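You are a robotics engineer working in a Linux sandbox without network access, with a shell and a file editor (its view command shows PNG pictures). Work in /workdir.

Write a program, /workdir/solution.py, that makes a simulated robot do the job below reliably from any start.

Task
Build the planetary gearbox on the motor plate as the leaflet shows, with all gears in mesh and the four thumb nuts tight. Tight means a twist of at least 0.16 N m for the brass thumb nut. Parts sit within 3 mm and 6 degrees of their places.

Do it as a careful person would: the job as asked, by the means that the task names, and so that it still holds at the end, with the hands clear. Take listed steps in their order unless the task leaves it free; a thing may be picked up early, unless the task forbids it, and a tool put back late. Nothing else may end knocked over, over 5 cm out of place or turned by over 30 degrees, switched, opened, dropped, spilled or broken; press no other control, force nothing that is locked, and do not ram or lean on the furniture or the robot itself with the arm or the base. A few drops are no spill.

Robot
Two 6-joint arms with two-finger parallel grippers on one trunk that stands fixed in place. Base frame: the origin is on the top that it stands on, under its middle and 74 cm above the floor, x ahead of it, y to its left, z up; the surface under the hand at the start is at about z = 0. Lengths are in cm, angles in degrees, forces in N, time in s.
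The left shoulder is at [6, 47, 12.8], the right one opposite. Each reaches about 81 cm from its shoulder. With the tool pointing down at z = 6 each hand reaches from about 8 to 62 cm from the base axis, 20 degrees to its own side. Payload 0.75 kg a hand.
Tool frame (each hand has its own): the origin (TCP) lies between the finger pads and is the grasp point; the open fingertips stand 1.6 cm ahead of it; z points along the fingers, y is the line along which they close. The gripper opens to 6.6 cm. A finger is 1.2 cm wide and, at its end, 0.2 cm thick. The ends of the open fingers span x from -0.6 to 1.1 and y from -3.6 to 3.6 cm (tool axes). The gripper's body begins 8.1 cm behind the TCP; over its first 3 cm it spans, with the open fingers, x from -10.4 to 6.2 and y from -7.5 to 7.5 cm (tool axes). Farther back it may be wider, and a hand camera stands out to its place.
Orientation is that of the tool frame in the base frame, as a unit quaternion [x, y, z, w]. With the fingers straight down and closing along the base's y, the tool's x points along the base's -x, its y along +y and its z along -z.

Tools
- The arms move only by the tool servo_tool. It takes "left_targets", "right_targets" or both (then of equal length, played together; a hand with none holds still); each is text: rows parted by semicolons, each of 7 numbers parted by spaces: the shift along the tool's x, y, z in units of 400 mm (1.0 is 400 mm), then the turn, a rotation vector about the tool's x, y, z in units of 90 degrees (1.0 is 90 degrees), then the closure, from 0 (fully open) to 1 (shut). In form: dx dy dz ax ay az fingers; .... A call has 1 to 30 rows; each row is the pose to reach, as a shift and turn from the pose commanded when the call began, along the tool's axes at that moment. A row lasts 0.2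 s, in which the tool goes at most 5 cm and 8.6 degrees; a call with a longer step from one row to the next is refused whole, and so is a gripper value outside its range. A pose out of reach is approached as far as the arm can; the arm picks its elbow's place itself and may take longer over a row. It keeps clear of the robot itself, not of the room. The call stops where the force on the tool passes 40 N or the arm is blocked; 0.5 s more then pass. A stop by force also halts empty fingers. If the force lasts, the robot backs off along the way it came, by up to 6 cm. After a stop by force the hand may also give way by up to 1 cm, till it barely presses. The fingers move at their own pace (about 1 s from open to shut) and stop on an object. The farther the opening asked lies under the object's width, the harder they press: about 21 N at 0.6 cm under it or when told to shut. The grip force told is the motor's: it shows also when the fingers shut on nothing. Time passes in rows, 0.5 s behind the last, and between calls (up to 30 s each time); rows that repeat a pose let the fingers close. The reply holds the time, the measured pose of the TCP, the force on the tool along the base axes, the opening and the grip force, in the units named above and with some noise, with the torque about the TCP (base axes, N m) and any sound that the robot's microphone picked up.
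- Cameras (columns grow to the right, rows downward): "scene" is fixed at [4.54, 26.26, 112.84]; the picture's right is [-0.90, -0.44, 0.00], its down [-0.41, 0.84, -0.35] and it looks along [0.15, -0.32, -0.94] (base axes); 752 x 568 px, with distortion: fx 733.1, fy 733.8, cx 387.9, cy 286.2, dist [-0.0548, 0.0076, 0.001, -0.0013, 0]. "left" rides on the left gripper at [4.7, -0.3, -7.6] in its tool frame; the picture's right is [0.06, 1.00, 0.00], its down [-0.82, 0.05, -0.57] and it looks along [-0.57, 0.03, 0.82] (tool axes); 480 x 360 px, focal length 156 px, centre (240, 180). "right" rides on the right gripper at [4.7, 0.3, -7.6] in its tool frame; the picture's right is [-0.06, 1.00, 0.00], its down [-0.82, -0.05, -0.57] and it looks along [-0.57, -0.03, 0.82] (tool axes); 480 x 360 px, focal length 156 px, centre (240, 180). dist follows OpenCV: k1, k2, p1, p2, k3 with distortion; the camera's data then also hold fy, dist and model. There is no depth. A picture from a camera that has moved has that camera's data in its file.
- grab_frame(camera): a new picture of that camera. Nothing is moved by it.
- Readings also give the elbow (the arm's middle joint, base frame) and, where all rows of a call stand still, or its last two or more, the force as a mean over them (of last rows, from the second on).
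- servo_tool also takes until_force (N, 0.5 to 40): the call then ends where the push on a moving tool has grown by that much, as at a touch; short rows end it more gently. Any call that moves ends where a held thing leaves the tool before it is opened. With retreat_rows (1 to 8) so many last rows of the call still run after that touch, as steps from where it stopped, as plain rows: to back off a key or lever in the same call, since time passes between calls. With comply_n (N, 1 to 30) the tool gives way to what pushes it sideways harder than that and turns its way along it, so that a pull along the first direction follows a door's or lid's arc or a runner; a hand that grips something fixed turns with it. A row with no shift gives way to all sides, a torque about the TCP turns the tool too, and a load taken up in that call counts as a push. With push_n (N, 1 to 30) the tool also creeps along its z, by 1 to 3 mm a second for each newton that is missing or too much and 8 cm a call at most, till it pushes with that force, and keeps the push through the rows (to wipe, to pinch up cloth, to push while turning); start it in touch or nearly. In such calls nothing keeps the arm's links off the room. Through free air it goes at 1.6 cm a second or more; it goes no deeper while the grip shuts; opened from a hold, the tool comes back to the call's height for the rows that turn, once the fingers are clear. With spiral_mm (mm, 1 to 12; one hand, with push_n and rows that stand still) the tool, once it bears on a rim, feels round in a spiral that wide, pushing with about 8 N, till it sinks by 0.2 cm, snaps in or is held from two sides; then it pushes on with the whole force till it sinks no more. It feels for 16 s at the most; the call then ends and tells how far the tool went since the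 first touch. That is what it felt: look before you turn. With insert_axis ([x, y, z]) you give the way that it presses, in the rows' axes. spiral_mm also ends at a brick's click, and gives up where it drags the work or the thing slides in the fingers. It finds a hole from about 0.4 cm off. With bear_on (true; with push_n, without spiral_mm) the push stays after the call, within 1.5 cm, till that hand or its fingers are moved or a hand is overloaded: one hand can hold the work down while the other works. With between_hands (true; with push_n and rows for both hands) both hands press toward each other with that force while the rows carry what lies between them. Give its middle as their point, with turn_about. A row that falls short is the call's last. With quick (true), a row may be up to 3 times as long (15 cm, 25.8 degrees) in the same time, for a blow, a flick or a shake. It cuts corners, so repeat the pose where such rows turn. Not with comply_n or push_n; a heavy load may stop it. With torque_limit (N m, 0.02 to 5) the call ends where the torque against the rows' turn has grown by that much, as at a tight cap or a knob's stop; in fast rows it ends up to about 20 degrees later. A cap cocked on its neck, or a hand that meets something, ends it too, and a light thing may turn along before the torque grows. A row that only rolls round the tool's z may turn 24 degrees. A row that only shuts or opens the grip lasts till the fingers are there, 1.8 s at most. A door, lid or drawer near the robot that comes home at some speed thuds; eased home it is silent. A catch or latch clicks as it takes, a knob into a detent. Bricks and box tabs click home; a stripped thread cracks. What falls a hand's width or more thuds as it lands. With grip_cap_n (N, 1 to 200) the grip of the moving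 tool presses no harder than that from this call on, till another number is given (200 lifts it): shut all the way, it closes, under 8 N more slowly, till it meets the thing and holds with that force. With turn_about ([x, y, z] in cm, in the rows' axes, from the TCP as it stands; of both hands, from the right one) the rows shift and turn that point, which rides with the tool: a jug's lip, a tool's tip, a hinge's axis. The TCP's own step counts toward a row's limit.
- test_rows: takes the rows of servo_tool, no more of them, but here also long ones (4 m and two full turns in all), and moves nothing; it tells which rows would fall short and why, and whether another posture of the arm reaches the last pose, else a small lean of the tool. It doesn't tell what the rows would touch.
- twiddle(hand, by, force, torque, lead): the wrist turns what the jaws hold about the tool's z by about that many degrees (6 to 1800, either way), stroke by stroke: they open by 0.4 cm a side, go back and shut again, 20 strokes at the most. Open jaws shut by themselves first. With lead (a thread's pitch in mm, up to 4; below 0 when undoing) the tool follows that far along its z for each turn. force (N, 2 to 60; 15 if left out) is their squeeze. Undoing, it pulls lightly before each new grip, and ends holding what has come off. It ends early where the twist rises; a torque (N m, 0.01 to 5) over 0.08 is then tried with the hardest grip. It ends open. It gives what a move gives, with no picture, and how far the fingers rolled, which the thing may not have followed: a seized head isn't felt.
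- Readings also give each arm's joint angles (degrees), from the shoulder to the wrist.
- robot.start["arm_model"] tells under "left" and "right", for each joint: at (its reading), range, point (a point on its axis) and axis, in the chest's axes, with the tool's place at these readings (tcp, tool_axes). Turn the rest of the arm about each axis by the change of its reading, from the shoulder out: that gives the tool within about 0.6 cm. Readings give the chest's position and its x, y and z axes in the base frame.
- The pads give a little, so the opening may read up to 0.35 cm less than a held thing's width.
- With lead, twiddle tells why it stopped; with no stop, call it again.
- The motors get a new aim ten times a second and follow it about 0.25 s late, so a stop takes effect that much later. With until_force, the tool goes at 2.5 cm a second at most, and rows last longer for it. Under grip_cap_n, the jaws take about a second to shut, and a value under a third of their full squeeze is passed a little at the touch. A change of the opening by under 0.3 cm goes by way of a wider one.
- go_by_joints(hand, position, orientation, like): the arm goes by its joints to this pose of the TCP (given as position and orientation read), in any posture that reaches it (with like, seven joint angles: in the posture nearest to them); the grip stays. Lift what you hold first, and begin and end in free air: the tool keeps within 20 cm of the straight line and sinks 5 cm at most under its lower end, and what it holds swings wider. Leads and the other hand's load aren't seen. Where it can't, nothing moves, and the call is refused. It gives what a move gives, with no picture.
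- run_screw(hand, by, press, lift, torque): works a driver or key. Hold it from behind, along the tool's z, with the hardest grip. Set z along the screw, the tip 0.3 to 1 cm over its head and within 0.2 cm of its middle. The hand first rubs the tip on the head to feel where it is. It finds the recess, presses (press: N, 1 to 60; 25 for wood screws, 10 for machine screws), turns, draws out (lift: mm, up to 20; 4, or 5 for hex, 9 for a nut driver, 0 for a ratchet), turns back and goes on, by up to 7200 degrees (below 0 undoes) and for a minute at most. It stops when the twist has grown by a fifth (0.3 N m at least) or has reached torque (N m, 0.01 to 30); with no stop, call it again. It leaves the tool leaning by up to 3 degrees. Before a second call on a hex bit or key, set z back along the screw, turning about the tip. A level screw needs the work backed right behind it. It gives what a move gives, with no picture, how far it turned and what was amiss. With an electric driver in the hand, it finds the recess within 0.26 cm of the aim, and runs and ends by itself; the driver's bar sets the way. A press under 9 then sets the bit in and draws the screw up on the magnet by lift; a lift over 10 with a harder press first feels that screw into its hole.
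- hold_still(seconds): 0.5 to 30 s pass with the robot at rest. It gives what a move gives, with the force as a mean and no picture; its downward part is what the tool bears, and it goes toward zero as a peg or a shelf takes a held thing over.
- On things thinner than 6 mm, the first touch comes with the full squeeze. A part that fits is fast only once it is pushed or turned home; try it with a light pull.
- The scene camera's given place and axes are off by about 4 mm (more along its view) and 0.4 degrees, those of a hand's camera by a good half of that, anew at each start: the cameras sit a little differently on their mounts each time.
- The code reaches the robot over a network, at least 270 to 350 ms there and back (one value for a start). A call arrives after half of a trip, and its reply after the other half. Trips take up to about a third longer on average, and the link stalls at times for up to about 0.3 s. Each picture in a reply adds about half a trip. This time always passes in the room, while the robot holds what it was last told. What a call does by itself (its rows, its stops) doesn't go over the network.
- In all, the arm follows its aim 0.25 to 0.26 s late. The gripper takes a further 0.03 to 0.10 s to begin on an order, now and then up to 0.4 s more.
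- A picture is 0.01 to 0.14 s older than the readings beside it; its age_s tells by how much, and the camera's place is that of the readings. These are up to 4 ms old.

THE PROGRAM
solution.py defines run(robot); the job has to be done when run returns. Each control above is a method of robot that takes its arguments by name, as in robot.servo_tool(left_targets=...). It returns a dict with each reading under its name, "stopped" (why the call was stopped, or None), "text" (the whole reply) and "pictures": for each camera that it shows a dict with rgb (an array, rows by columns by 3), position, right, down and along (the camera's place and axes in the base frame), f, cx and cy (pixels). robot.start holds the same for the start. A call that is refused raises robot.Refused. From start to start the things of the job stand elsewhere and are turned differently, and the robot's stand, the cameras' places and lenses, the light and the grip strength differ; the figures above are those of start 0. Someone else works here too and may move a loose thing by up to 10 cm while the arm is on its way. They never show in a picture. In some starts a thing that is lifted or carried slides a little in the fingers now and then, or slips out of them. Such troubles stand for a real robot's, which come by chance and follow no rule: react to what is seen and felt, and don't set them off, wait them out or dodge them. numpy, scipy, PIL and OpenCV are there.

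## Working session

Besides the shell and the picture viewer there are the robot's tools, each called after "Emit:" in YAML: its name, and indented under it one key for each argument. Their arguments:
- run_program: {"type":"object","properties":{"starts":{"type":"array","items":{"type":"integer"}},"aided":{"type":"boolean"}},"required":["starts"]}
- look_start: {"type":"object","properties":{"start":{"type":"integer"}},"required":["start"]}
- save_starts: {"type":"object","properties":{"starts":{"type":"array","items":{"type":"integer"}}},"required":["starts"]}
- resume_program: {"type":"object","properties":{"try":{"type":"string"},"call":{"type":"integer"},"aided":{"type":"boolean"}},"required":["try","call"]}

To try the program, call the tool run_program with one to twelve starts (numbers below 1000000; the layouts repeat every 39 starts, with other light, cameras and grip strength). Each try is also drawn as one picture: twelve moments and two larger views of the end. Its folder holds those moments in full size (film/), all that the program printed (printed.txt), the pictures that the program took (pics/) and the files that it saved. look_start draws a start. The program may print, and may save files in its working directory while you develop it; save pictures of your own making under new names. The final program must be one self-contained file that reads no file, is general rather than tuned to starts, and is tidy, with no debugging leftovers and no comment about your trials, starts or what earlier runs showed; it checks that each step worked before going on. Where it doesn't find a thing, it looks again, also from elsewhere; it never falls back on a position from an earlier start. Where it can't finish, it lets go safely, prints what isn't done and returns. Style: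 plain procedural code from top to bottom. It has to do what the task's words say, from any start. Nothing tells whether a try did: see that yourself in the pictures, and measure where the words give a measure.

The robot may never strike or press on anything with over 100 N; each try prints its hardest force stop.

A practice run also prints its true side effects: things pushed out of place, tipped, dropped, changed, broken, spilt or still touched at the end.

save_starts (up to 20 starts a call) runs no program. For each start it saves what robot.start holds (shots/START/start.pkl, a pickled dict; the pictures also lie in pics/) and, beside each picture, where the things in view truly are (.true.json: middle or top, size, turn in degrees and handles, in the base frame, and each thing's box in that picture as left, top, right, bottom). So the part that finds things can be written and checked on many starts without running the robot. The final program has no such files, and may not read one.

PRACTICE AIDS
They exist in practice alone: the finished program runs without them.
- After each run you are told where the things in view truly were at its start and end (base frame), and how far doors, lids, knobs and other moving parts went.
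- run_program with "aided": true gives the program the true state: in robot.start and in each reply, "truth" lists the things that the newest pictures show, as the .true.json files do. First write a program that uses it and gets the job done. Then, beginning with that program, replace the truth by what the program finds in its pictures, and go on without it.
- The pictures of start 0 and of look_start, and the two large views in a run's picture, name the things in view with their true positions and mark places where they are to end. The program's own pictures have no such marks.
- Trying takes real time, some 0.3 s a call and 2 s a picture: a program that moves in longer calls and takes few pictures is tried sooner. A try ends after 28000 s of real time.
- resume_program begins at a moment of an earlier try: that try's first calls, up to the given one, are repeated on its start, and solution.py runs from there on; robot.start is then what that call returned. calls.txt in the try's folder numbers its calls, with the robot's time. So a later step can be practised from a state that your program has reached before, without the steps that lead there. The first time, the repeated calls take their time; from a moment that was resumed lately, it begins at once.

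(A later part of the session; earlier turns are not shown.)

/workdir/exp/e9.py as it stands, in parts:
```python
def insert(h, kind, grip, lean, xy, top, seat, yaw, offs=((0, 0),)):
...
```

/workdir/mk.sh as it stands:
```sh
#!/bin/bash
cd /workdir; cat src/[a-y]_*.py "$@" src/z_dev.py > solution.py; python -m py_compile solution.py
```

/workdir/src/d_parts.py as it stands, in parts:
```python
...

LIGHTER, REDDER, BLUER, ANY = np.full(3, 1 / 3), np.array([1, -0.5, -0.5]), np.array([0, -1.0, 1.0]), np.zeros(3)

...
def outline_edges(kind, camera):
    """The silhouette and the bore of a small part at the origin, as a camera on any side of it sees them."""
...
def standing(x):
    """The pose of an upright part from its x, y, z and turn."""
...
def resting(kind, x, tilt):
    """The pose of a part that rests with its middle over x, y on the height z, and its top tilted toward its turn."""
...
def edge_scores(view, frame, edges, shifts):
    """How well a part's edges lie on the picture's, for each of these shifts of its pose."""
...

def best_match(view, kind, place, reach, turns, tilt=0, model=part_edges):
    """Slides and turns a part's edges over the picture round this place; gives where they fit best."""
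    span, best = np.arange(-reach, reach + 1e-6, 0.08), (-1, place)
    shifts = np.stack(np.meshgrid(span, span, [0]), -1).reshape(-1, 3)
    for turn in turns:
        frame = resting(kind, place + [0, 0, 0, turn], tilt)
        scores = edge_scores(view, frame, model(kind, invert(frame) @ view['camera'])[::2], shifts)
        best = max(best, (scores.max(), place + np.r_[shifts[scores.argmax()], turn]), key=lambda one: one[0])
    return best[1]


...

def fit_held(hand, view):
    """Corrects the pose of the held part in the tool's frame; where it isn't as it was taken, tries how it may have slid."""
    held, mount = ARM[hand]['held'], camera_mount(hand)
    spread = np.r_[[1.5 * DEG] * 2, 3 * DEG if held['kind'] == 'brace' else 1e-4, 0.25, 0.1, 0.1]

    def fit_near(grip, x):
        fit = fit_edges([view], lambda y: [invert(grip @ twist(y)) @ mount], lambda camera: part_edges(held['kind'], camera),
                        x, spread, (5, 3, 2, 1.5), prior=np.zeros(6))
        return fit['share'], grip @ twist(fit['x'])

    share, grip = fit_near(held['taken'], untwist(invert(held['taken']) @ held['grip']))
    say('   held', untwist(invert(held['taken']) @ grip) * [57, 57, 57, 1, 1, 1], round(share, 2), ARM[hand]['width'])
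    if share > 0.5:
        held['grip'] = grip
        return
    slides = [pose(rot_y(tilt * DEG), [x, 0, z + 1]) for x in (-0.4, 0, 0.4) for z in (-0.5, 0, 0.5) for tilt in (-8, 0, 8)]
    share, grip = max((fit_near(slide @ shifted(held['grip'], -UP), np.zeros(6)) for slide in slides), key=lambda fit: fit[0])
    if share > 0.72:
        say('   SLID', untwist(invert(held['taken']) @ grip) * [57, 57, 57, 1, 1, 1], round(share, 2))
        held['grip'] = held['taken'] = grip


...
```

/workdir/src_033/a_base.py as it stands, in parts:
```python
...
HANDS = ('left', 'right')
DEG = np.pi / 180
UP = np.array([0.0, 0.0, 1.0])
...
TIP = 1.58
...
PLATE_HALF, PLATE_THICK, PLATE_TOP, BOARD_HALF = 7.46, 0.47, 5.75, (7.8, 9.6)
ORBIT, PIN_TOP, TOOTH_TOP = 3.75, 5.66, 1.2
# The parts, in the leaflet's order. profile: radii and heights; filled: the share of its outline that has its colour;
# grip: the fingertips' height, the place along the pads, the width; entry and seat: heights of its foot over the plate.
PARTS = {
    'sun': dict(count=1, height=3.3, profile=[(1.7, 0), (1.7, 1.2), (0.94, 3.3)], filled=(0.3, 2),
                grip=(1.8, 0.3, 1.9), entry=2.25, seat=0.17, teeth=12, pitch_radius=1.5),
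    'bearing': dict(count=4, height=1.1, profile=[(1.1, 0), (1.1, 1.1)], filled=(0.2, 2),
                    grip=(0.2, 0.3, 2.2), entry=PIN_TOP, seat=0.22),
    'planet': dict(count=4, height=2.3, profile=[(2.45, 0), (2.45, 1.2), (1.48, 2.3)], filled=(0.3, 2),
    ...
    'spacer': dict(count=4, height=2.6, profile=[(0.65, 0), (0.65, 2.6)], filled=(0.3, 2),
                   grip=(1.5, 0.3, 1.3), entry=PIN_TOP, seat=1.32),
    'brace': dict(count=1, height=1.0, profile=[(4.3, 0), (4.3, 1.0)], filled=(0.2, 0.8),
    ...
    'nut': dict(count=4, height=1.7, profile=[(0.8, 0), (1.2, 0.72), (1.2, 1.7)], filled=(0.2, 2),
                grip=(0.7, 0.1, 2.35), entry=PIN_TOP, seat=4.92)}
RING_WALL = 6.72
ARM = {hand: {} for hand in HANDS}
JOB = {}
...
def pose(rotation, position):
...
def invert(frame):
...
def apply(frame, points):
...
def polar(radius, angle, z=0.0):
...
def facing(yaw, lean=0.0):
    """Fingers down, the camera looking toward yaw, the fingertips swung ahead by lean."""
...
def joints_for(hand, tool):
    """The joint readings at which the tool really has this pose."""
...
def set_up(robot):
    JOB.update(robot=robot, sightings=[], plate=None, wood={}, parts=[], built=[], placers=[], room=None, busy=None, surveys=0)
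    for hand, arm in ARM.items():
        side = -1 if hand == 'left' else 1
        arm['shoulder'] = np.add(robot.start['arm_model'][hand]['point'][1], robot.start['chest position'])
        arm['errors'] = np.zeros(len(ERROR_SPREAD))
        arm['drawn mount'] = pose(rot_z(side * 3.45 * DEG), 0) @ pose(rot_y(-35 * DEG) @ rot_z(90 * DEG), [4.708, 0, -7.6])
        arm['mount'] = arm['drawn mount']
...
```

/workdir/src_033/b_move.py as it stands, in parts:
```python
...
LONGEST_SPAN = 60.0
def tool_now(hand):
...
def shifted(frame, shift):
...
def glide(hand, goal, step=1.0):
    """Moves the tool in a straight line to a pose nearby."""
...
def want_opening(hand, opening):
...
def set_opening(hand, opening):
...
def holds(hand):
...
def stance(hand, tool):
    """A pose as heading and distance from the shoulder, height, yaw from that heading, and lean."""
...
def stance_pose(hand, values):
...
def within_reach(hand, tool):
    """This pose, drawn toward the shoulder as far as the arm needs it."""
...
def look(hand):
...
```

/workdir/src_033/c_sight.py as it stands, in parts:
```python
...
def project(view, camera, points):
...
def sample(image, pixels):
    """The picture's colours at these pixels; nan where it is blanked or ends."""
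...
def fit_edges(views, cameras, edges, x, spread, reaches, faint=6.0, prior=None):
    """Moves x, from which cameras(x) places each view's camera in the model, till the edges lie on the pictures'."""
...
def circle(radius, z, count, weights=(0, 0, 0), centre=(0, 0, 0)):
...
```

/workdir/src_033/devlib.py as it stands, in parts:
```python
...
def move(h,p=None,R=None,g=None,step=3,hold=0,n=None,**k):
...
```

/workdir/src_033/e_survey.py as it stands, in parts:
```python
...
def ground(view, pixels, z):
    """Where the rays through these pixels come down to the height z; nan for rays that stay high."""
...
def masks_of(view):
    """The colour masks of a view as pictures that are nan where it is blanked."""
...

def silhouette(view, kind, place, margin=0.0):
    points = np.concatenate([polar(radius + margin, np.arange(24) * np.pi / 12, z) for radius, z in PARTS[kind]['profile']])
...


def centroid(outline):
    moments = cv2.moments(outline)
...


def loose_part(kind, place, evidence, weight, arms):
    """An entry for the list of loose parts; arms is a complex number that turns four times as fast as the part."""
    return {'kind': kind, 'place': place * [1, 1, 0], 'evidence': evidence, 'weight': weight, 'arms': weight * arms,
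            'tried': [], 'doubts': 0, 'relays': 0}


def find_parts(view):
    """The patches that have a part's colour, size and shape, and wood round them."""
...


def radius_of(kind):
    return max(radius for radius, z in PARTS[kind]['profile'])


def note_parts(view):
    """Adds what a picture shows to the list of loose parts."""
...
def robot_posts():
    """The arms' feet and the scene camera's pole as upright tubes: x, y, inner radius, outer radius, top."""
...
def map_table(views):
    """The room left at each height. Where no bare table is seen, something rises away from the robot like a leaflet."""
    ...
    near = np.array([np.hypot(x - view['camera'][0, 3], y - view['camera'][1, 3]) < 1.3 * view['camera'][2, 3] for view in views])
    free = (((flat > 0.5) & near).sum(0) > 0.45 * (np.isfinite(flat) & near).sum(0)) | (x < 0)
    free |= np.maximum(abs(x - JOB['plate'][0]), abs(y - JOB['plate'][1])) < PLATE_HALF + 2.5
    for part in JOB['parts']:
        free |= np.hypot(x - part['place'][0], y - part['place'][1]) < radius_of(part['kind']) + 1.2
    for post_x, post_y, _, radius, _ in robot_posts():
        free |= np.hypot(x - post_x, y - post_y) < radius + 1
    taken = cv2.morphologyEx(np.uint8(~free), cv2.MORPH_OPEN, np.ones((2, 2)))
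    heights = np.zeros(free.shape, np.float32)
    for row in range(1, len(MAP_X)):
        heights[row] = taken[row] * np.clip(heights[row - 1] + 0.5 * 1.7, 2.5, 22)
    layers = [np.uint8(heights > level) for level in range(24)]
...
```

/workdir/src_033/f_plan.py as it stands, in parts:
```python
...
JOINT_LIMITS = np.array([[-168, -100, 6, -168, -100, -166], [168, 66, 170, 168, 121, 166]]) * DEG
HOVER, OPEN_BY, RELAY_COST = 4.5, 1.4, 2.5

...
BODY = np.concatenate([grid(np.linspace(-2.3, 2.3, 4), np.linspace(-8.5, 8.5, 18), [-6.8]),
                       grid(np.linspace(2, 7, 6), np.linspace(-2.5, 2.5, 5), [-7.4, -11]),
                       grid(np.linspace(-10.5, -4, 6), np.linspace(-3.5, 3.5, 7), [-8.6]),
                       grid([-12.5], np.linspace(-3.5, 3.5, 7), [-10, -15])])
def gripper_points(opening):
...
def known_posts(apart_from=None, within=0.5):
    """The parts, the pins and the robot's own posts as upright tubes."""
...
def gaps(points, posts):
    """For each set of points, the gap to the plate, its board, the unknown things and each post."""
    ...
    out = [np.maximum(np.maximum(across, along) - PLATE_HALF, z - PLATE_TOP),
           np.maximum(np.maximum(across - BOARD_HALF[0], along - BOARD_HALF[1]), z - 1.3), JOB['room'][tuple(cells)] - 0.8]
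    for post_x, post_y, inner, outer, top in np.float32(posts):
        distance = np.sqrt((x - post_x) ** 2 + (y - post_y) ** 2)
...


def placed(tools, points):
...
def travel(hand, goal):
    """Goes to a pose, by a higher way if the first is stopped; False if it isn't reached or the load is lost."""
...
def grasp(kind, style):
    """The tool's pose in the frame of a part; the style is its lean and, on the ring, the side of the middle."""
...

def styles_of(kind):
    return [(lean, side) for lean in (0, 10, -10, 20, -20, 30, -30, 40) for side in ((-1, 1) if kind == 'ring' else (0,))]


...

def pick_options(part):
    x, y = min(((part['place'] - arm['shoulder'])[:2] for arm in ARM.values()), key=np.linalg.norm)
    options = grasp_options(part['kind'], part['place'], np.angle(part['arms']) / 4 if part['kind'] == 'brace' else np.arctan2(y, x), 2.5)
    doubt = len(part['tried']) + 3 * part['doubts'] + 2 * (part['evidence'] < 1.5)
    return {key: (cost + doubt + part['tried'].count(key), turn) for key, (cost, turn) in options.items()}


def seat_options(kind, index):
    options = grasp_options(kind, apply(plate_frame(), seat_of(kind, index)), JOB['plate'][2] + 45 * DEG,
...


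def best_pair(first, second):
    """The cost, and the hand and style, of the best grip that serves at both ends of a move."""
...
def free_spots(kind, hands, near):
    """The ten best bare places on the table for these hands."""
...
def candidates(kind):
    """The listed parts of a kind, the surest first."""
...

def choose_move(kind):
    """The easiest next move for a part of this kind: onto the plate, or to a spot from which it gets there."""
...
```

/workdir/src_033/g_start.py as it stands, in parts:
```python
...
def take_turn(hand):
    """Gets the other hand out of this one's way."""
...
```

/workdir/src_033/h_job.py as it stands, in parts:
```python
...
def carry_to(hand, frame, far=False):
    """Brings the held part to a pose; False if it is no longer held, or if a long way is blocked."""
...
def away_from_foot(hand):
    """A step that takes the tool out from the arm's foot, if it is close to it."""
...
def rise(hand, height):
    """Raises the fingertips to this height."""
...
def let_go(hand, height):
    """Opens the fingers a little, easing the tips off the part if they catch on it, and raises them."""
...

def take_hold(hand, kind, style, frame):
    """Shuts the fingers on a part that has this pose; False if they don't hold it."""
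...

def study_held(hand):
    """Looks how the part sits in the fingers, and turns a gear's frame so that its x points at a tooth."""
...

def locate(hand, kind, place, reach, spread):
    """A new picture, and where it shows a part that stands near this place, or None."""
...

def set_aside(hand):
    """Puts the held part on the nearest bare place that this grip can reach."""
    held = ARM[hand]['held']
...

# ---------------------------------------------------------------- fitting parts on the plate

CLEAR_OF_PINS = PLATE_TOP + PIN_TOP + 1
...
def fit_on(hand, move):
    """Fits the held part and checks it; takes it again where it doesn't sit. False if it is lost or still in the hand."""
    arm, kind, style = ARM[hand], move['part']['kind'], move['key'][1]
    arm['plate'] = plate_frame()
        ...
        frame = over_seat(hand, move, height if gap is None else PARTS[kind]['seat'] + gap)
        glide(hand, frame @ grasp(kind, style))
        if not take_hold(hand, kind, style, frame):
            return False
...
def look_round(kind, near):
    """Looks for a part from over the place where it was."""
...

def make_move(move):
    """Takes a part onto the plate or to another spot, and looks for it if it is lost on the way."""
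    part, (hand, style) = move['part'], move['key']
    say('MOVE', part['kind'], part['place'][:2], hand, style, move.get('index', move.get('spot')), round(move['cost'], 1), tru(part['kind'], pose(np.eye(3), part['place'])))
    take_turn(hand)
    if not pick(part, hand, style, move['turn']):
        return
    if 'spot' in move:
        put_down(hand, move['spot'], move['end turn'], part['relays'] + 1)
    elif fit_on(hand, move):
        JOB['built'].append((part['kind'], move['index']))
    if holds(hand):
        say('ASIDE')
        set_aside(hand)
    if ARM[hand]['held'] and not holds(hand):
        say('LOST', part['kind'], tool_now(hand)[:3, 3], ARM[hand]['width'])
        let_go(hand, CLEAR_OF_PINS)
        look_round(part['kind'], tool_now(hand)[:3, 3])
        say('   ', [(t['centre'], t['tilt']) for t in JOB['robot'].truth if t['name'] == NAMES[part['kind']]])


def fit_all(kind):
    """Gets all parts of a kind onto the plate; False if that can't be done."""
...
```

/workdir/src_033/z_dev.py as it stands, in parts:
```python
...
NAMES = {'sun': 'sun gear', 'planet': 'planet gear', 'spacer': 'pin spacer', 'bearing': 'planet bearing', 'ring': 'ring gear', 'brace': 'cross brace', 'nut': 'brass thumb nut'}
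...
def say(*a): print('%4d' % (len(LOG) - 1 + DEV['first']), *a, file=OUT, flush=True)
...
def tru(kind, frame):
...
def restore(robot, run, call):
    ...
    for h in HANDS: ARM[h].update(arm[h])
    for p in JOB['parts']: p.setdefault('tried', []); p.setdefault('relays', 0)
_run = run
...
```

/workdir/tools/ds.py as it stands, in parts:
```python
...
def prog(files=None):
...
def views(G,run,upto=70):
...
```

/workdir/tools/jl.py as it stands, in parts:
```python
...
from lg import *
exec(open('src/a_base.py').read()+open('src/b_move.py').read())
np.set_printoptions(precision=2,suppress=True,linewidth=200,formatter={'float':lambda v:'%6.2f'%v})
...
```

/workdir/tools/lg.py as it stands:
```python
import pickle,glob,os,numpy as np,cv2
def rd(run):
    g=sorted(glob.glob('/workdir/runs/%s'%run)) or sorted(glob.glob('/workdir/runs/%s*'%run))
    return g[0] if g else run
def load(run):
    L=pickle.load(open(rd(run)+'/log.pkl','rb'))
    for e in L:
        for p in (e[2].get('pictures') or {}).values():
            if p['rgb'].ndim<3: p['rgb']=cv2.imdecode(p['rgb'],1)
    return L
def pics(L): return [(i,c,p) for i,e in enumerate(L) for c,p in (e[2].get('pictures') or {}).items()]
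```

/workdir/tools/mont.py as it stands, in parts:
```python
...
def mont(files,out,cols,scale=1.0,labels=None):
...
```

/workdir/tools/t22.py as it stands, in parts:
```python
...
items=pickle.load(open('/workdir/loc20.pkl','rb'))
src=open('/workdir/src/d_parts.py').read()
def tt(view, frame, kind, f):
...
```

View /workdir/view/a.png

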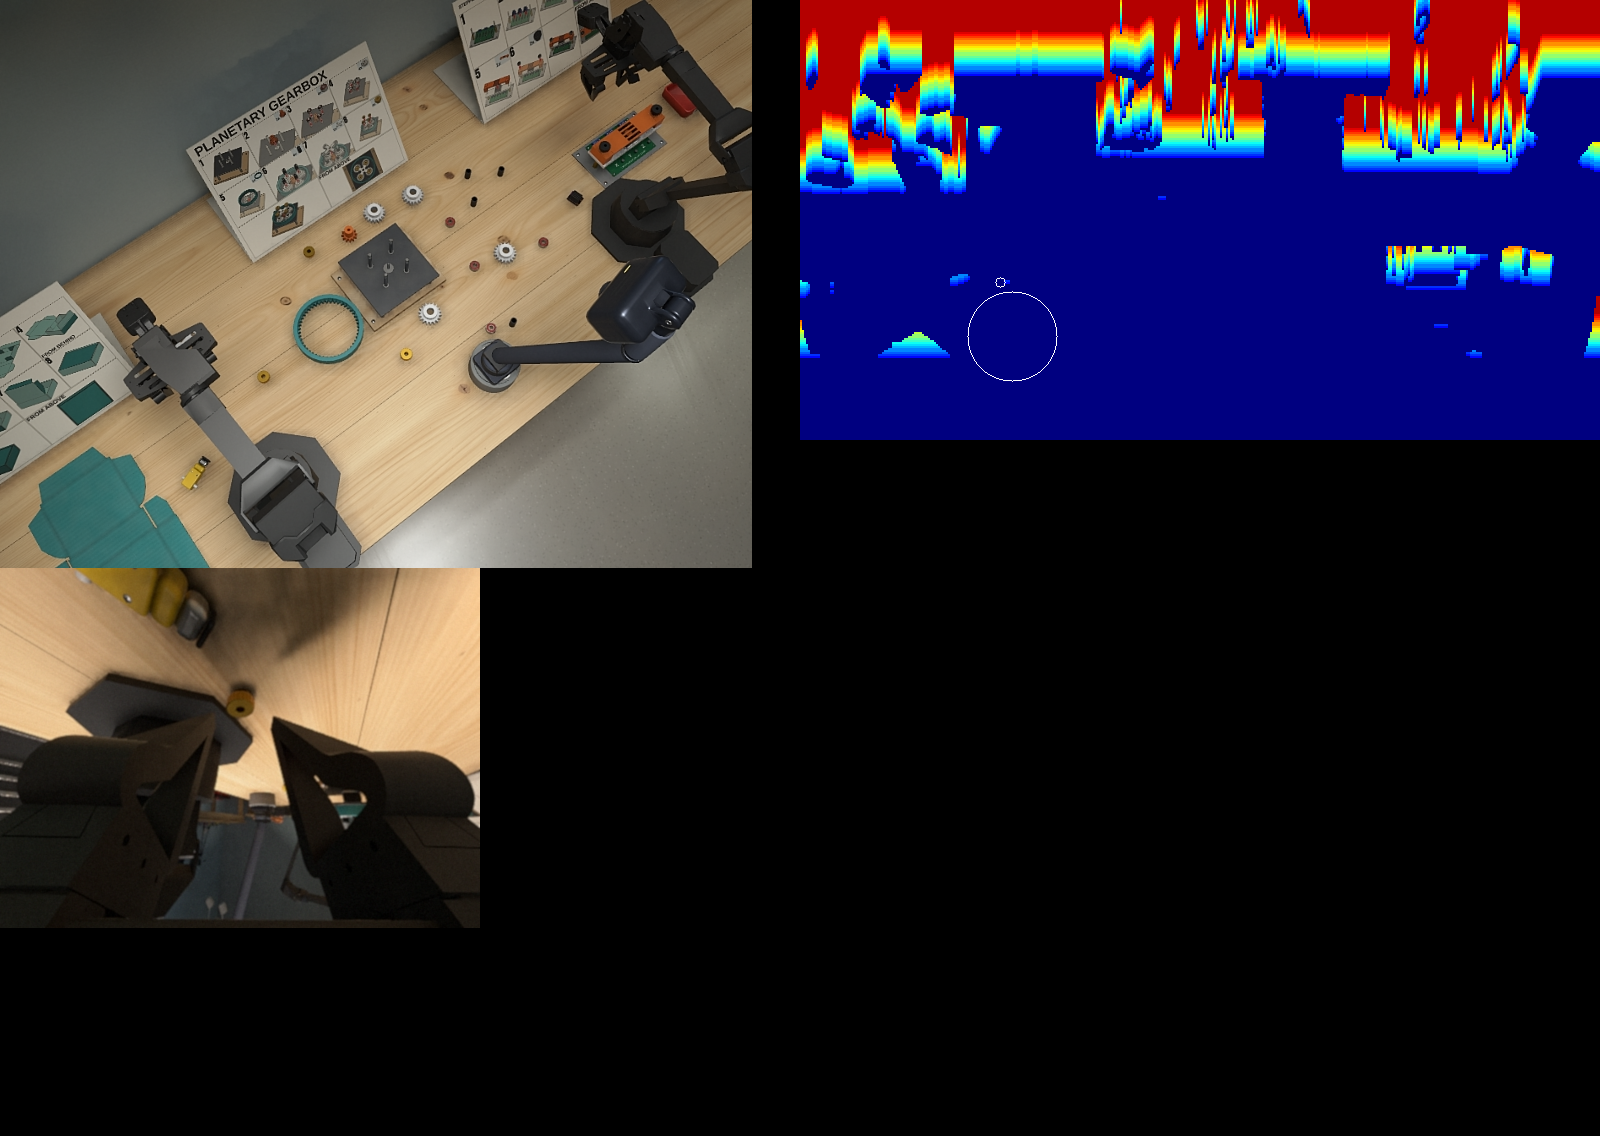

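```bash
cd /workdir && python - <<'EOF'
p='src/e_survey.py'; s=open(p).read()
old=s[s.index("    free = (((flat > 0.5)"):s.index("    heights = np.zeros(free.shape")]
new='''    free = (((flat > 0.5) & near).sum(0) > 0.45 * (np.isfinite(flat) & near).sum(0)) | (x < 0)
    free |= np.maximum(abs(x - JOB['plate'][0]), abs(y - JOB['plate'][1])) < PLATE_HALF + 2.5
    for part in JOB['parts']:
        if part['evidence'] > 1:
            free |= np.hypot(x - part['place'][0], y - part['place'][1]) < radius_of(part['kind']) + 1.7
    for post_x, post_y, _, radius, _ in robot_posts():
        free |= np.hypot(x - post_x, y - post_y) < radius + 1
    taken = cv2.morphologyEx(np.uint8(~free), cv2.MORPH_OPEN, np.ones((3, 3)))
    taken = cv2.morphologyEx(taken, cv2.MORPH_CLOSE, np.ones((21, 1)))
'''
s=s.replace(old,new); open(p,'w').write(s)
EOF
cat > tools/maps.py <<'EOF'
import sys; sys.path.insert(0,'/workdir/tools')
from ds import *; import types,re
ims=[];lab=[]
for d in sorted(glob.glob('/workdir/runs/'+sys.argv[1])):
    G=prog(); P=types.SimpleNamespace(**G)
    first=min(int(re.findall(r'(\d+)\.pkl',f)[0]) for f in glob.glob(d+'/state_*.pkl'))
    L,V=views(G,d,first+1)
    arm,job=pickle.load(open(d+'/state_%d.pkl'%first,'rb')); P.JOB.update(job)
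    for v in V:
        if v['name']=='scene': v['camera']=P.shifted(v['camera'],job['scene shift'])
    P.map_table([v for v in V if v['i']>0])
    h=(P.JOB['room']<0).sum(0)
    im=cv2.applyColorMap(np.uint8(h*11),cv2.COLORMAP_JET)[::-1,::-1].copy()
    for p in job['parts']:
        if p['evidence']>.3: cv2.circle(im,(int((100-p['place'][1])*2),int((90-p['place'][0])*2)),int(P.radius_of(p['kind'])*2+.5),(255,255,255) if p['evidence']>1 else (0,0,255),1)
    ims.append(im[10:190]); lab.append(d[-2:])
mont(ims,'/workdir/view/a.png',3,1.3,lab)
EOF
rm -f view/a.png; python tools/maps.py '033_*'
```

```text
(no output)
```

View /workdir/view/a.png

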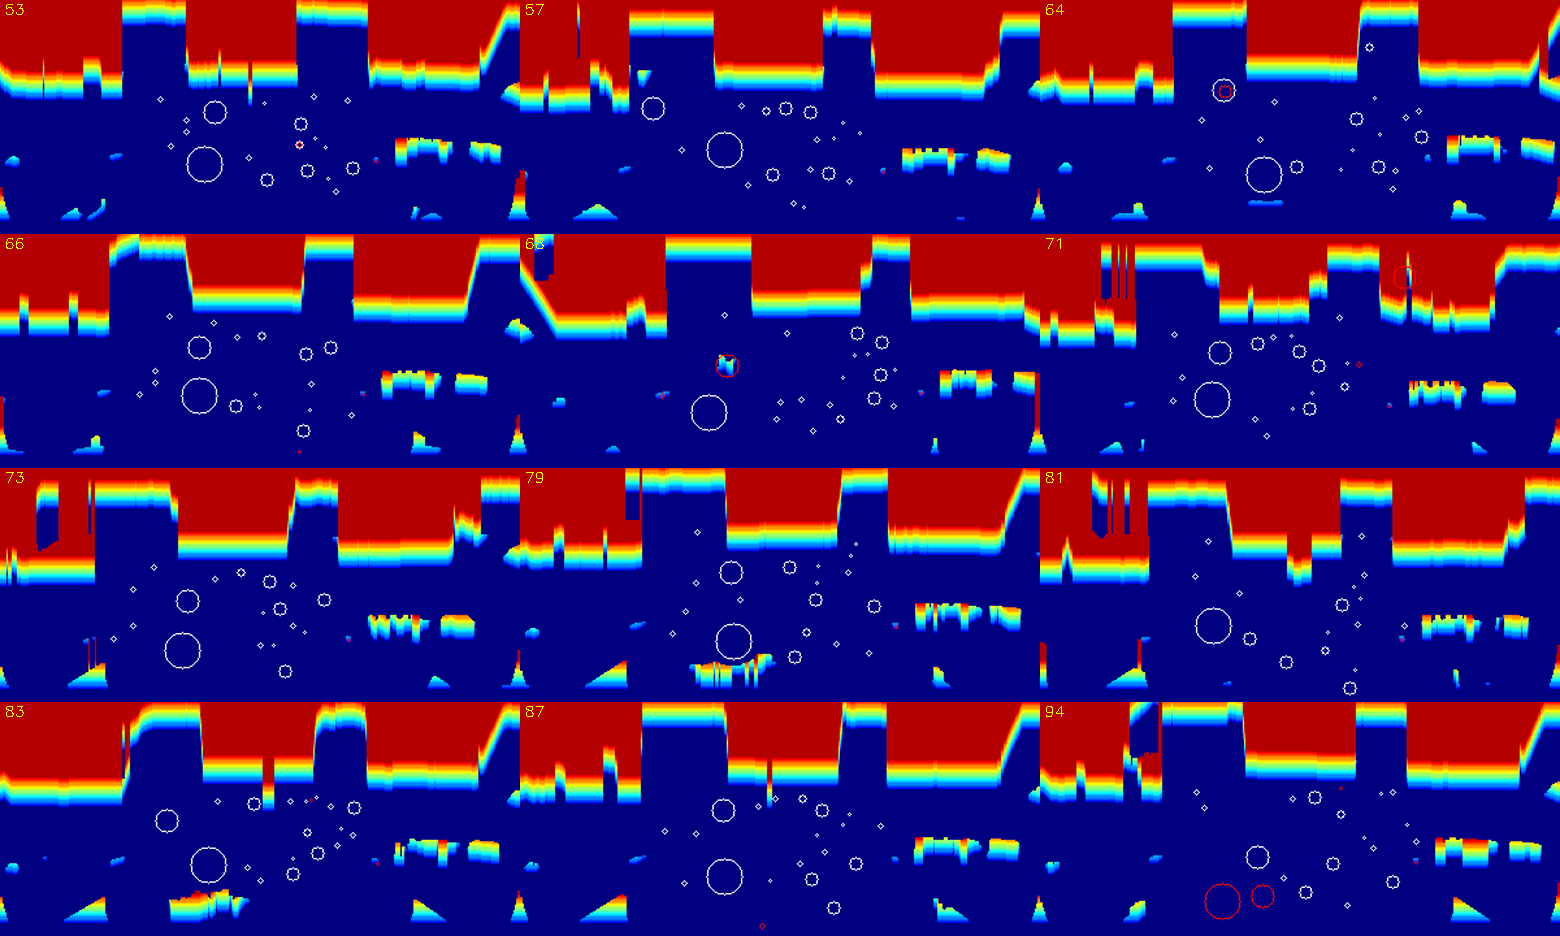

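```bash
cd /workdir && python - <<'EOF'
def sub(p,old,new,cnt=1):
    s=open(p).read(); assert old in s,(p,old[:60]); open(p,'w').write(s.replace(old,new) if cnt==0 else s.replace(old,new,cnt))
def between(p,a,b,new):
    s=open(p).read(); i=s.index(a); j=s.index(b,i) if b else len(s); open(p,'w').write(s[:i]+new+s[j:])
E='src/e_survey.py'
sub(E,'''        if part['evidence'] > 1:
            free |= np.hypot''','''        free |= np.hypot''')
sub(E,'''    taken = cv2.morphologyEx(taken, cv2.MORPH_CLOSE, np.ones((21, 1)))
''','''    labels, boxes = cv2.connectedComponentsWithStats(taken)[1:3]
    taken |= cv2.morphologyEx(taken * (boxes[labels, 4] > 1500), cv2.MORPH_CLOSE, np.ones((21, 1)))
''')
between(E,'def silhouette(','def centroid(','''def silhouette(view, kind, frame, margin=0.0):
    low, high = 0.7 * margin * np.array([-1, 1]) * (frame[2, 2] < 0.9) + [0, PARTS[kind]['height']]
    points = [polar(radius + margin, np.arange(24) * np.pi / 12, np.interp(z, [0, PARTS[kind]['height']], [low, high]))
              for radius, z in PARTS[kind]['profile']]
    return cv2.convexHull(np.float32(project(view, view['camera'], apply(frame, np.concatenate(points)))))[:, 0]


def wood_round(view, kind, frame):
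    """The share of a part's surroundings that is bare table."""
    margin = 0.3 + 2.5 * np.linalg.norm(frame[:3, 3] - view['camera'][:3, 3]) / view['f']
    return np.nan_to_num(sample(masks_of(view)['wood'], silhouette(view, kind, frame, margin))).mean()


''')
sub(E,"""            'tried': [], 'doubts': 0, 'relays': 0}""","""            'tilt': 0, 'tried': [], 'doubts': 0, 'relays': 0}""")
between(E,'def find_parts(','def radius_of(','''def match_patch(view, kind, hull, place, tilt):
    """Centres a part's silhouette on a patch; gives how well the two agree, and the part's place."""
    for _ in range(2):
        middle = centroid(silhouette(view, kind, resting(kind, place, tilt)))
        place = place + np.r_[(ground(view, centroid(hull), 1) - ground(view, middle, 1))[:2], 0, 0]
    if not np.isfinite(place).all():
        return 0, place
    frame = resting(kind, place, tilt)
    outline = silhouette(view, kind, frame)
    shared = cv2.intersectConvexConvex(hull, outline)[0]
    return shared / (cv2.contourArea(hull) + cv2.contourArea(outline) - shared) * wood_round(view, kind, frame) ** 3, place


def find_parts(view):
    """The patches that have a part's colour, size and shape, and wood round them."""
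    found = []
    for kind, part in PARTS.items():
        mask = np.uint8(masks_of(view)[kind] > 0)
        labels, boxes, middles = cv2.connectedComponentsWithStats(cv2.dilate(mask, np.ones((2, 2))))[1:]
        for label in np.flatnonzero(boxes[1:, 4] > 20) + 1:
            middle = ground(view, middles[label], part['height'] / 2)
            distance = np.linalg.norm(middle - view['camera'][:3, 3])
            if not (distance < 0.42 * view['f'] and -12 < middle[0] < 80 and abs(middle[1]) < 90):
                continue
            pixels = np.argwhere((labels == label) & (mask > 0))[:, None, ::-1]
            hull = cv2.convexHull(np.float32(pixels + [[0.4, 0], [-0.4, 0], [0, 0.4], [0, -0.4]]).reshape(-1, 2))[:, 0]
            spread = (ground(view, pixels, middle[2]) - middle) @ [1, 1j, 0]
            start = np.r_[middle[:2], 0, np.angle(np.nansum(spread ** 2)) / 2]
            tilts = (0, 90 * DEG) if kind == 'spacer' and kind in JOB['lost'] else (0,)
            match, place = max((match_patch(view, kind, hull, start, tilt) for tilt in tilts), key=lambda one: one[0])
            if match > 0.35 and part['filled'][0] < len(pixels) / cv2.contourArea(hull) < part['filled'][1]:
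                weight = (view['camera'][2, 3] / distance ** 2) ** 2
                found.append(dict(loose_part(kind, place[:3], match ** 2, weight, (spread ** 4).mean()),
                                  pixel=project(view, view['camera'], place[:3] + UP * middle[2])))
    return found


def fallen_pose(view, kind, near):
    """The tilt and the place of a small part that this picture shows fallen over rather than upright, or None."""
    fits = []
    for tilt in np.array((0,) + PARTS[kind]['rests']) * DEG:
        turns = np.arange(0, 360, 20 if np.sin(tilt) > 0.1 else 360) * DEG
        start = best_match(view, kind, np.r_[near[:3], 0], 1.2, turns, tilt)
        fit = fit_part(view, kind, start, start, [1, 1, 0.1], tilt=tilt)
        frame = resting(kind, fit['x'], tilt)
        score = fit['share'] + edge_scores(view, frame, outline_edges(kind, invert(frame) @ view['camera']), np.zeros((1, 3)))[0]
        fits.append((score + 0.1 * (tilt == 0), tilt, fit, frame))
    score, tilt, fit, frame = max(fits, key=lambda one: one[0])
    say('   rests', ['%.0f: %.2f %.2f' % (one[1] / DEG, one[0], one[2]['share']) for one in fits], round(wood_round(view, kind, frame), 2))
    return (tilt, fit['x']) if tilt and fit['share'] > 0.66 and wood_round(view, kind, frame) > 0.75 else None


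''')
D='src/d_parts.py'
sub(D,"np.array([0, -1.0, 1.0])","np.array([0, -0.5, 1.0])")
between(D,'def best_match(','def fit_held(','''def best_match(view, kind, place, reach, turns, tilt=None):
    """Slides and turns a part's edges, or with a tilt its outline, over the picture; gives where they fit best."""
    span, best = np.arange(-reach, reach + 1e-6, 0.08), (-1, place)
    shifts = np.stack(np.meshgrid(span, span, [0]), -1).reshape(-1, 3)
    for turn in turns:
        frame = resting(kind, place + [0, 0, 0, turn], tilt or 0)
        edges = (part_edges if tilt is None else outline_edges)(kind, invert(frame) @ view['camera'])
        scores = edge_scores(view, frame, edges[::2], shifts)
        best = max(best, (scores.max(), place + np.r_[shifts[scores.argmax()], turn]), key=lambda one: one[0])
    return best[1]


def fit_part(view, kind, place, prior, spread, reaches=(3, 2, 1.5), tilt=None):
    spread = np.r_[spread, 0.2 if kind == 'brace' or np.sin(tilt or 0) > 0.1 else 1e-4]
    return fit_edges([view], lambda x: [invert(resting(kind, x, tilt or 0)) @ view['camera']],
                     lambda camera: (part_edges if tilt is None else outline_edges)(kind, camera), place, spread, reaches, prior=prior)


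''')
A='src/a_base.py'
sub(A,"""entry and seat: heights of its foot over the plate.
""","""entry and seat: heights of its foot over the plate;
# rests: the tilts, in degrees, in which it may lie after a fall.
""")
sub(A,"grip=(1.5, 0.3, 1.3), entry=PIN_TOP, seat=1.32)","grip=(1.5, 0.3, 1.3), entry=PIN_TOP, seat=1.32, rests=(90,))")
sub(A,"entry=PIN_TOP, seat=4.92)","entry=PIN_TOP, seat=4.92, rests=(60, 90, 180))")
sub(A,"room=None, busy=None, surveys=0)","lost=[], room=None,\n               busy=None, surveys=0)")

F='src/f_plan.py'
sub(F,"HOVER, OPEN_BY, RELAY_COST = 4.5, 1.4, 2.5","HOVER, OPEN_BY, RELAY_COST = 4.5, 2.2, 2.5\nTURNS = np.arange(0, 360, 15) * DEG")
sub(F,"JOB['room'][tuple(cells)] - 0.8]","\n           JOB['room'][tuple(cells)] - 0.8 - 0.08 * np.minimum(z, 12)]")
sub(F,"z - 1.3), \n","z - 1.3),\n")
between(F,'def styles_of(','def pick_options(','''def fallen_grasp(kind, frame, yaw, lean):
    """The tool's pose round the waist of a fallen part, with the fingertips just off the table."""
    waist, rotation = apply(frame, UP * (PARTS[kind]['height'] / 2 + 0.25)), facing(yaw, lean)
    depth = min(0.45, (waist[2] - 0.1 - 0.5 * abs(np.sin(lean))) / np.cos(lean))
    return pose(rotation, waist - rotation @ [0.35, 0, TIP - depth])


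def crowding(kind, place, tools):
    """For each of these poses of the tool round a part, how close it comes to other things."""
    on_plate = place[2] > 3
    points = placed(tools, gripper_points(PARTS[kind]['grip'][2] + (0.8 if on_plate else OPEN_BY)))
    posts = known_posts(place, 0.5 if on_plate else min(radius_of(kind) + 0.5, 3))
    posts = posts[np.hypot(*(posts[:, :2] - place[:2]).T) - posts[:, 3] < 20]
    room = np.c_[gaps(points, posts)[:, int(on_plate):], points[:, :len(BODY), 2].min(1) - 0.2]
    return (4 * np.maximum(0.9 - room, 0) ** 2 + 5 * (room < 0.1)).sum(1)


def strain(hand, tool, headroom=2.5):
    """How awkward a pose, and one that much higher, is for the arm; inf where it can't take them."""
    longest = max(span(hand, tool), span(hand, shifted(tool, UP * headroom)))
    q = joints_for(hand, tool) if longest < LONGEST_SPAN else JOINT_LIMITS[0]
    return 0.3 * max(longest - 58.5, 0) + 0.15 * q[5] ** 2 if ((q > JOINT_LIMITS[0]) & (q < JOINT_LIMITS[1])).all() else np.inf


def grasp_options(kind, place, turn, headroom=2.5, hands=HANDS):
    """For each hand and style, the cost and the turn of the best grasp of a part that stands at this place."""
    turns, options = turn + TURNS[::6 if kind == 'brace' else 1], {}
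    for style in [(lean, side) for lean in (0, 10, -10, 20, -20, 30, -30, 40) for side in ((-1, 1) if kind == 'ring' else (0,))]:
        tools = [standing(np.r_[place, one]) @ grasp(kind, style) for one in turns]
        shared = crowding(kind, place, tools) + (style[0] / (16 if place[2] > 3 else 35)) ** 2
        for hand in hands:
            costs = shared + [strain(hand, tool, headroom) for tool in tools]
            if costs.min() < np.inf:
                options[hand, style] = costs.min(), turns[costs.argmin()]
    return options


def doubt(part, key):
    """What its earlier misses add to the cost of taking a part with this hand and style."""
    return len(part['tried']) + part['tried'].count(key) + 3 * part['doubts'] + 2 * (part['evidence'] < 1.5)


''')
between(F,'def pick_options(','def seat_options(','''def pick_options(part):
    x, y = min(((part['place'] - arm['shoulder'])[:2] for arm in ARM.values()), key=np.linalg.norm)
    options = grasp_options(part['kind'], part['place'], np.angle(part['arms']) / 4 if part['kind'] == 'brace' else np.arctan2(y, x))
    return {key: (cost + doubt(part, key), turn) for key, (cost, turn) in options.items()}


''')
between(F,'def choose_move(',None,'''def righting_moves(part):
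    """The ways to take a fallen part with the hand leaning one way and set it down with the hand leaning the other."""
    kind, tilt, moves = part['kind'], part['tilt'], []
    wanted = min(tilt + 10 * DEG, 80 * DEG)
    for turn in part['turn'] + TURNS[::1 if tilt > 3 else 12 if kind == 'spacer' else 24]:
        frame = resting(kind, np.r_[part['place'], turn], tilt)
        for side, lean, swing in ((0, -35, 80), (0, -15, 60), (0, 10, 35), (1, 45, 80), (1, 25, 60), (1, 0, 35)):
            tool, swing = fallen_grasp(kind, frame, turn + side * np.pi, lean * DEG), min(swing * DEG, wanted)
            shared = crowding(kind, part['place'], [tool])[0] + 7 * (wanted - swing)
            for key in ((hand, (lean, side)) for hand in HANDS):
                moves.append({'cost': shared + strain(key[0], tool, 4) + doubt(part, key), 'part': part, 'key': key, 'turn': turn,
                              'hold': invert(frame) @ tool, 'tilt': tilt - swing, 'spots': []})
    return moves


def choose_move(kind):
    """The easiest next move for a part of this kind: onto the plate, to a spot from which it gets there, or upright."""
    free = [index for index in range(PARTS[kind]['count']) if (kind, index) not in JOB['built']]
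    parts = candidates(kind)[:len(free)]
    seats = {index: seat_options(kind, index) for index in free}
    easiest = min(seats.values(), key=lambda options: min(options.values(), default=(np.inf,)))
    picks = [(part, pick_options(part)) for part in parts if not part['tilt']]
    moves = [move for part in parts if part['tilt'] for move in righting_moves(part)]
    for part, options in picks:
        for index in free:
            cost, key = best_pair(options, seats[index])
            if key:
                moves.append({'cost': cost, 'part': part, 'key': key, 'turn': options[key][1], 'hold': grasp(kind, key[1]),
                              'index': index, 'end turn': seats[index][key][1]})
    for part, options in picks if easiest else ():
        least = min(options.values(), default=(np.inf,))[0] + min(easiest.values())[0] + RELAY_COST
        if least < min((move['cost'] for move in moves), default=np.inf):
            for spot in free_spots(kind, [min(one, key=one.get)[0] for one in (options, easiest)], part['place']):
                there = grasp_options(kind, spot, 0)
                cost, key = best_pair(options, there)
                if key:
                    moves.append({'cost': cost + best_pair(there, easiest)[0] + RELAY_COST + 3 * part['relays'], 'part': part,
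                                  'key': key, 'turn': options[key][1], 'hold': grasp(kind, key[1]), 'spots': [spot]})
    return min((move for move in moves if move['cost'] < np.inf), key=lambda move: move['cost'], default=None)
''')

H='src/h_job.py'
between(H,'def take_hold(','def study_held(','''def take_hold(hand, move, frame):
    """Shuts the fingers on a part that has this pose; False if they don't hold it."""
    set_opening(hand, 0)
    grip = invert(tool_now(hand)) @ frame
    grip[1, 3] = invert(move['hold'])[1, 3]
    ARM[hand]['held'] = {'kind': move['part']['kind'], 'grip': grip, 'taken': grip, 'tilt': move.get('tilt', 0)}
    return holds(hand)


''')
between(H,'def locate(','# ---------------------------------------------------------------- fitting parts','''def locate(view, part, place, close):
    """Where a picture shows a listed part that is near this place, or None. Notes it if the part has fallen over."""
    kind, tilt = part['kind'], part['tilt'] or None
    fallen = 'rests' in PARTS[kind] and not tilt and fallen_pose(view, kind, place * [1, 1, close, 1])
    if fallen:
        say('   FALLEN', fallen[0] / DEG, fallen[1])
        part.update(tilt=fallen[0], place=fallen[1][:3] * [1, 1, 0], turn=fallen[1][3], tried=[], doubts=0)
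        return None
    turns = np.arange(0, 90, 4) if kind == 'brace' else [0, -15, 15] if tilt else [0]
    spread = 0.2 if close else 0.25 if view['name'] in JOB['placers'] else 0.6
    fit = fit_part(view, kind, best_match(view, kind, place, 0.5 if close else 1.5, np.array(turns) * DEG, tilt), place,
                   [1, 1, spread], tilt=tilt)
    say('   locate', fit['x'][:3], round(fit['x'][3] / DEG, 1), round(fit['share'], 2), int(fit['seen'].sum()), len(fit['seen']), 'by', fit['x'][:3] - place[:3])
    if fit['share'] > (0.4 if close else 0.58) and fit['seen'].mean() > 0.3:
        return fit['x']
    part.update(tilt=0, evidence=0, weight=0, arms=0, doubts=part['doubts'] + (not tilt))
    JOB['lost'].append(kind)
    return None


def straddle(hand, move, place):
    """Brings the open fingers round a part; gives its pose, or None if it isn't seen between them."""
    part = move['part']
    frame = resting(part['kind'], place, part['tilt'])
    for _ in range(3):
        if not glide(hand, frame @ move['hold']) and away_from_foot(hand).any():
            glide(hand, shifted(frame @ move['hold'], away_from_foot(hand)))
            glide(hand, frame @ move['hold'], 0.3)
        place = locate(look(hand), part, place, True)
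        if place is None:
            return None
        frame = resting(part['kind'], place, part['tilt'])
        miss = abs((invert(tool_now(hand)) @ frame @ move['hold'])[:3, 3])
        if (miss < [0.2, 0.3, 0.22]).all():
            break
    say('   miss', miss)
    return frame if (miss < 0.65).all() else None


def pick(hand, move):
    """Takes a part from the table; False if it isn't there as listed or isn't held."""
    part = move['part']
    kind, listed = part['kind'], np.r_[part['place'], move['turn']]
    part['tried'].append(move['key'])
    want_opening(hand, PARTS[kind]['grip'][2] + OPEN_BY)
    if not travel(hand, within_reach(hand, resting(kind, listed, part['tilt']) @ move['hold'] @ pose(np.eye(3), -UP * HOVER))):
        return False
    view = look(hand)
    place = locate(view, part, listed, False)
    note_parts(view)
    if place is None:
        say('   NOT THERE')
        return False
    part['place'] = place[:3] * [1, 1, 0]
    if np.linalg.norm(part['place'] - listed[:3]) > 1.2:
        return False
    frame = straddle(hand, move, place)
    if frame is None:
        say('   NOT THERE close')
        rise(hand, HOVER + 1)
        note_parts(look(hand))
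        return False
    if take_hold(hand, move, frame):
        glide(hand, shifted(tool_now(hand), UP * 2.5 + away_from_foot(hand)))
    if not holds(hand):
        say('   NOT HELD', ARM[hand]['width'])
        let_go(hand, HOVER + 1)
        return False
    JOB['parts'] = [other for other in JOB['parts'] if other is not part]
    if not part['tilt']:
        study_held(hand)
    return True


def put_down(hand, spots=(), relays=0):
    """Sets the held part on the first of these spots, or else the nearest bare one, that suits its grip; lists it there."""
    held = ARM[hand]['held']
    kind = held['kind']
    for spot in [*spots, *free_spots(kind, [hand], tool_now(hand)[:3, 3])]:
        frames = [resting(kind, np.r_[spot, turn], held['tilt']) for turn in TURNS]
        tools = [frame @ invert(held['grip']) for frame in frames]
        costs = crowding(kind, spot, tools) + [strain(hand, tool) for tool in tools]
        frame = frames[costs.argmin()]
        say('   put', spot, round(costs.min(), 1))
        if holds(hand) and costs.min() < 8 and carry_to(hand, shifted(frame, UP * HOVER), True):
            if carry_to(hand, shifted(frame, UP * 0.6)):
                carry_to(hand, shifted(frame, -UP * 0.3))
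            place = apply(tool_now(hand) @ held['grip'], UP * PARTS[kind]['height'] / 2)
            let_go(hand, HOVER + 1)
            JOB['parts'].append(dict(loose_part(kind, place, 20, 1e-3, np.exp(4j * TURNS[costs.argmin()])), relays=relays))
        if not holds(hand):
            return


''')
sub(H,"arm, kind, style = ARM[hand], move['part']['kind'], move['key'][1]","arm, kind = ARM[hand], move['part']['kind']")
sub(H,"""        glide(hand, frame @ grasp(kind, style))
        if not take_hold(hand, kind, style, frame):""","""        glide(hand, frame @ move['hold'])
        if not take_hold(hand, move, frame):""")
between(H,'def make_move(','def fit_all(','''def make_move(move):
    """Takes a part onto the plate or to another spot, and looks for it if it isn't there or is lost on the way."""
    part, hand = move['part'], move['key'][0]
    say('MOVE', part['kind'], part['place'][:2], hand, move['key'][1], move.get('index', move.get('spots')), round(move['cost'], 1), round(part['tilt'] / DEG), tru(part['kind'], pose(np.eye(3), part['place'])))
    take_turn(hand)
    if not pick(hand, move):
        look_round(part['kind'], part['place'])
        return
    if 'index' in move and fit_on(hand, move):
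        JOB['built'].append((part['kind'], move['index']))
    if holds(hand):
        say('ASIDE' if 'index' in move else '   relay')
        put_down(hand, move.get('spots', ()), part['relays'] + bool(move.get('spots')))
    if ARM[hand]['held'] and not holds(hand):
        say('LOST', part['kind'], tool_now(hand)[:3, 3], ARM[hand]['width'])
        JOB['lost'].append(part['kind'])
        let_go(hand, CLEAR_OF_PINS)
        look_round(part['kind'], tool_now(hand)[:3, 3])
        say('   ', [(t['centre'], t['tilt']) for t in JOB['robot'].truth if t['name'] == NAMES[part['kind']]])


''')
sub(H,"            set_aside(hand)\n    take_turn(None)","            put_down(hand)\n    take_turn(None)")
sub('src/z_dev.py',"p.setdefault('relays', 0)","p.setdefault('relays', 0); p.setdefault('tilt', 0)\n    JOB.setdefault('lost', [])")
EOF
grep -n "pixel" src/e_survey.py | head -20; ./mk.sh exp/full.py; cat exp/nut4.py; ls runs/033_start68/ | head -40 | tr '\n' ' '
```

```text
5:def ground(view, pixels, z):
6:    """Where the rays through these pixels come down to the height z; nan for rays that stay high."""
8:    rays = (pixels - view['centre']) / view['f'] @ camera[:3, :2].T + camera[:3, 2]
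23:    """Sorts the pixels by how they differ from wood of the same blue and from the wood round them."""
115:            pixels = np.argwhere((labels == label) & (mask > 0))[:, None, ::-1]
116:            hull = cv2.convexHull(np.float32(pixels + [[0.4, 0], [-0.4, 0], [0, 0.4], [0, -0.4]]).reshape(-1, 2))[:, 0]
117:            spread = (ground(view, pixels, middle[2]) - middle) @ [1, 1j, 0]
121:            if match > 0.35 and part['filled'][0] < len(pixels) / cv2.contourArea(hull) < part['filled'][1]:
124:                                  pixel=project(view, view['camera'], place[:3] + UP * middle[2])))
168:        return np.array([ground(camera, new['pixel'], PARTS[new['kind']]['height'] / 2)[:2]

def main(robot):
    restore(robot, '020_start0', 344)
    say(fit_all('nut')); take_turn(None)
calls.txt film film.png log.pkl pics printed.txt room.npz solution.py state_113.pkl state_131.pkl state_150.pkl state_171.pkl state_189.pkl state_207.pkl state_225.pkl state_244.pkl state_266.pkl state_284.pkl state_302.pkl state_320.pkl state_334.pkl state_354.pkl state_411.pkl state_468.pkl state_522.pkl state_536.pkl state_59.pkl state_77.pkl state_95.pkl trace.txt 
```

```bash
cd /workdir && sed -i 's/points\[:, :len(BODY), 2\].min(1) - 0.2\]/points[:, :len(BODY), 2].min(1) - 1]/' src/f_plan.py && cat > exp/dropper.py <<'EOF'

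DROPS = {'spacer': 3, 'nut': 3}
_fit_on = fit_on
RNG = np.random.default_rng(1)
def fit_on(hand, move):
    kind = move['part']['kind']
    if DROPS.get(kind, 0) <= 0:
        return _fit_on(hand, move)
    DROPS[kind] -= 1
    spot = free_spots(kind, [hand], tool_now(hand)[:3, 3])[RNG.integers(6)]
    h, d = stance(hand, pose(facing(0), spot))[:2]
    travel(hand, stance_pose(hand, [h, d, RNG.uniform(6, 11), RNG.uniform(-1.5, 1.5), RNG.choice([-1, 1]) * RNG.uniform(10, 35) * DEG]))
    set_opening(hand, 4.5)
    say('   TEST DROP', kind, tool_now(hand)[:3, 3])
    return False
EOF
cat exp/dropper.py > exp/d1.py; cat >> exp/d1.py <<'EOF'
def main(robot):
    restore(robot, '033_start68', 244)
    for kind in ('spacer', 'brace', 'nut'):
        say(kind, fit_all(kind))
    take_turn(None)
EOF
grep -n "MOVE" runs/033_start68/trace.txt | sed -n 10,14p | cut -c1-80; ./mk.sh exp/d1.py
```

```text
166: 225 MOVE ring [16.47 27.1 ] left (10, 1) 0 1.3 TRUE [16.7, 27.0] yaw 0.0 ti
182: 244 MOVE spacer [ 38.47 -28.78] right (0, 0) 3 0.0 TRUE [38.6, -29.1] yaw -
200: 266 MOVE spacer [ 38.81 -33.7 ] right (0, 0) 1 0.0 TRUE [38.9, -33.9] yaw -
217: 284 MOVE spacer [ 29.72 -24.39] right (0, 0) 0 0.0 TRUE [29.9, -24.5] yaw -
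234: 302 MOVE spacer [ 32.87 -44.35] right (0, 0) 2 0.0 TRUE [32.9, -44.6] yaw 0
```

Emit:
resume_program:
  try: "033_start68"
  call: 244
  aided: true

```text
start 68: the program ran to its end; ended at 1571 s after 535 calls; force stops 0; side effects: none; picture: runs/034_start68/film.png
truly, at the start (base frame, cm): sun gear middle [14.1, -23.5, 1.7], turned 65.0 degrees; planet bearing middle [19.4, -19.5, 0.6], turned 177.0 degrees; planet gear middle [46.8, -29.8, 1.2], turned 97.0 degrees; pin spacer middle [32.9, -44.6, 1.3], turned 0.0 degrees; planet bearing middle [9.7, -12.8, 0.6], turned -53.0 degrees; planet gear middle [43.2, -39.4, 1.2], turned 102.0 degrees; pin spacer middle [38.9, -33.9, 1.3], turned -32.0 degrees; planet bearing middle [18.9, -43.9, 0.6], turned -166.0 degrees; planet gear middle [22.1, -36.2, 1.2], turned -170.0 degrees; pin spacer middle [29.9, -24.5, 1.3], turned -21.0 degrees; planet bearing middle [46.8, -3.3, 0.6], turned 136.0 degrees; planet gear middle [30.7, -39.0, 1.2], turned -77.0 degrees; pin spacer middle [38.6, -29.1, 1.3], turned -116.0 degrees; ring gear middle [16.7, 27.0, 1.2], turned 0.0 degrees; cross brace middle [34.3, 20.3, 0.5], turned -64.0 degrees; brass thumb nut middle [14.2, 1.3, 0.9], turned -87.0 degrees
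truly, at the end (base frame, cm): sun gear middle [33.5, -10.0, 7.6], turned 77.0 degrees; planet gear middle [36.1, -12.6, 7.1], turned 24.0 degrees; planet gear middle [36.1, -7.3, 7.1], turned 134.0 degrees; planet gear middle [30.9, -7.3, 7.1], turned -79.0 degrees; planet gear middle [30.9, -12.6, 7.1], turned -48.0 degrees; ring gear middle [33.5, -9.9, 7.0], turned 44.0 degrees; cross brace middle [33.5, -10.0, 10.2], turned -45.0 degrees; brass thumb nut middle [36.2, -12.6, 11.5], turned -78.0 degrees; brass thumb nut middle [30.9, -7.3, 11.5], turned -161.0 degrees; brass thumb nut middle [36.2, -7.3, 11.5], turned 19.0 degrees; brass thumb nut middle [30.9, -12.6, 11.5], turned 103.0 degrees; clamp nut middle [27.0, -64.0, 8.4], turned -90.0 degrees; burnt stepper driver middle [23.5, -54.5, 1.2], turned -76.0 degrees; gear motor middle [23.5, 44.0, 0.9], turned -70.0 degrees; teal kit box right lid wing middle [30.7, 54.6, 0.2], turned to 0.0 degrees (shut 90.0, open 0.0); teal kit box right back ear middle [22.0, 53.6, 0.2], turned to 0.0 degrees (shut 90.0, open 0.0)
truly, parts that move: teal kit box right lid wing turns from 90 (shut) to 0 (open) degrees: 0 at the start, 0 to 0 on the way, 0 at the end; teal kit box right back ear turns from 90 (shut) to 0 (open) degrees: 0 at the start, 0 to 0 on the way, 0 at the end
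```

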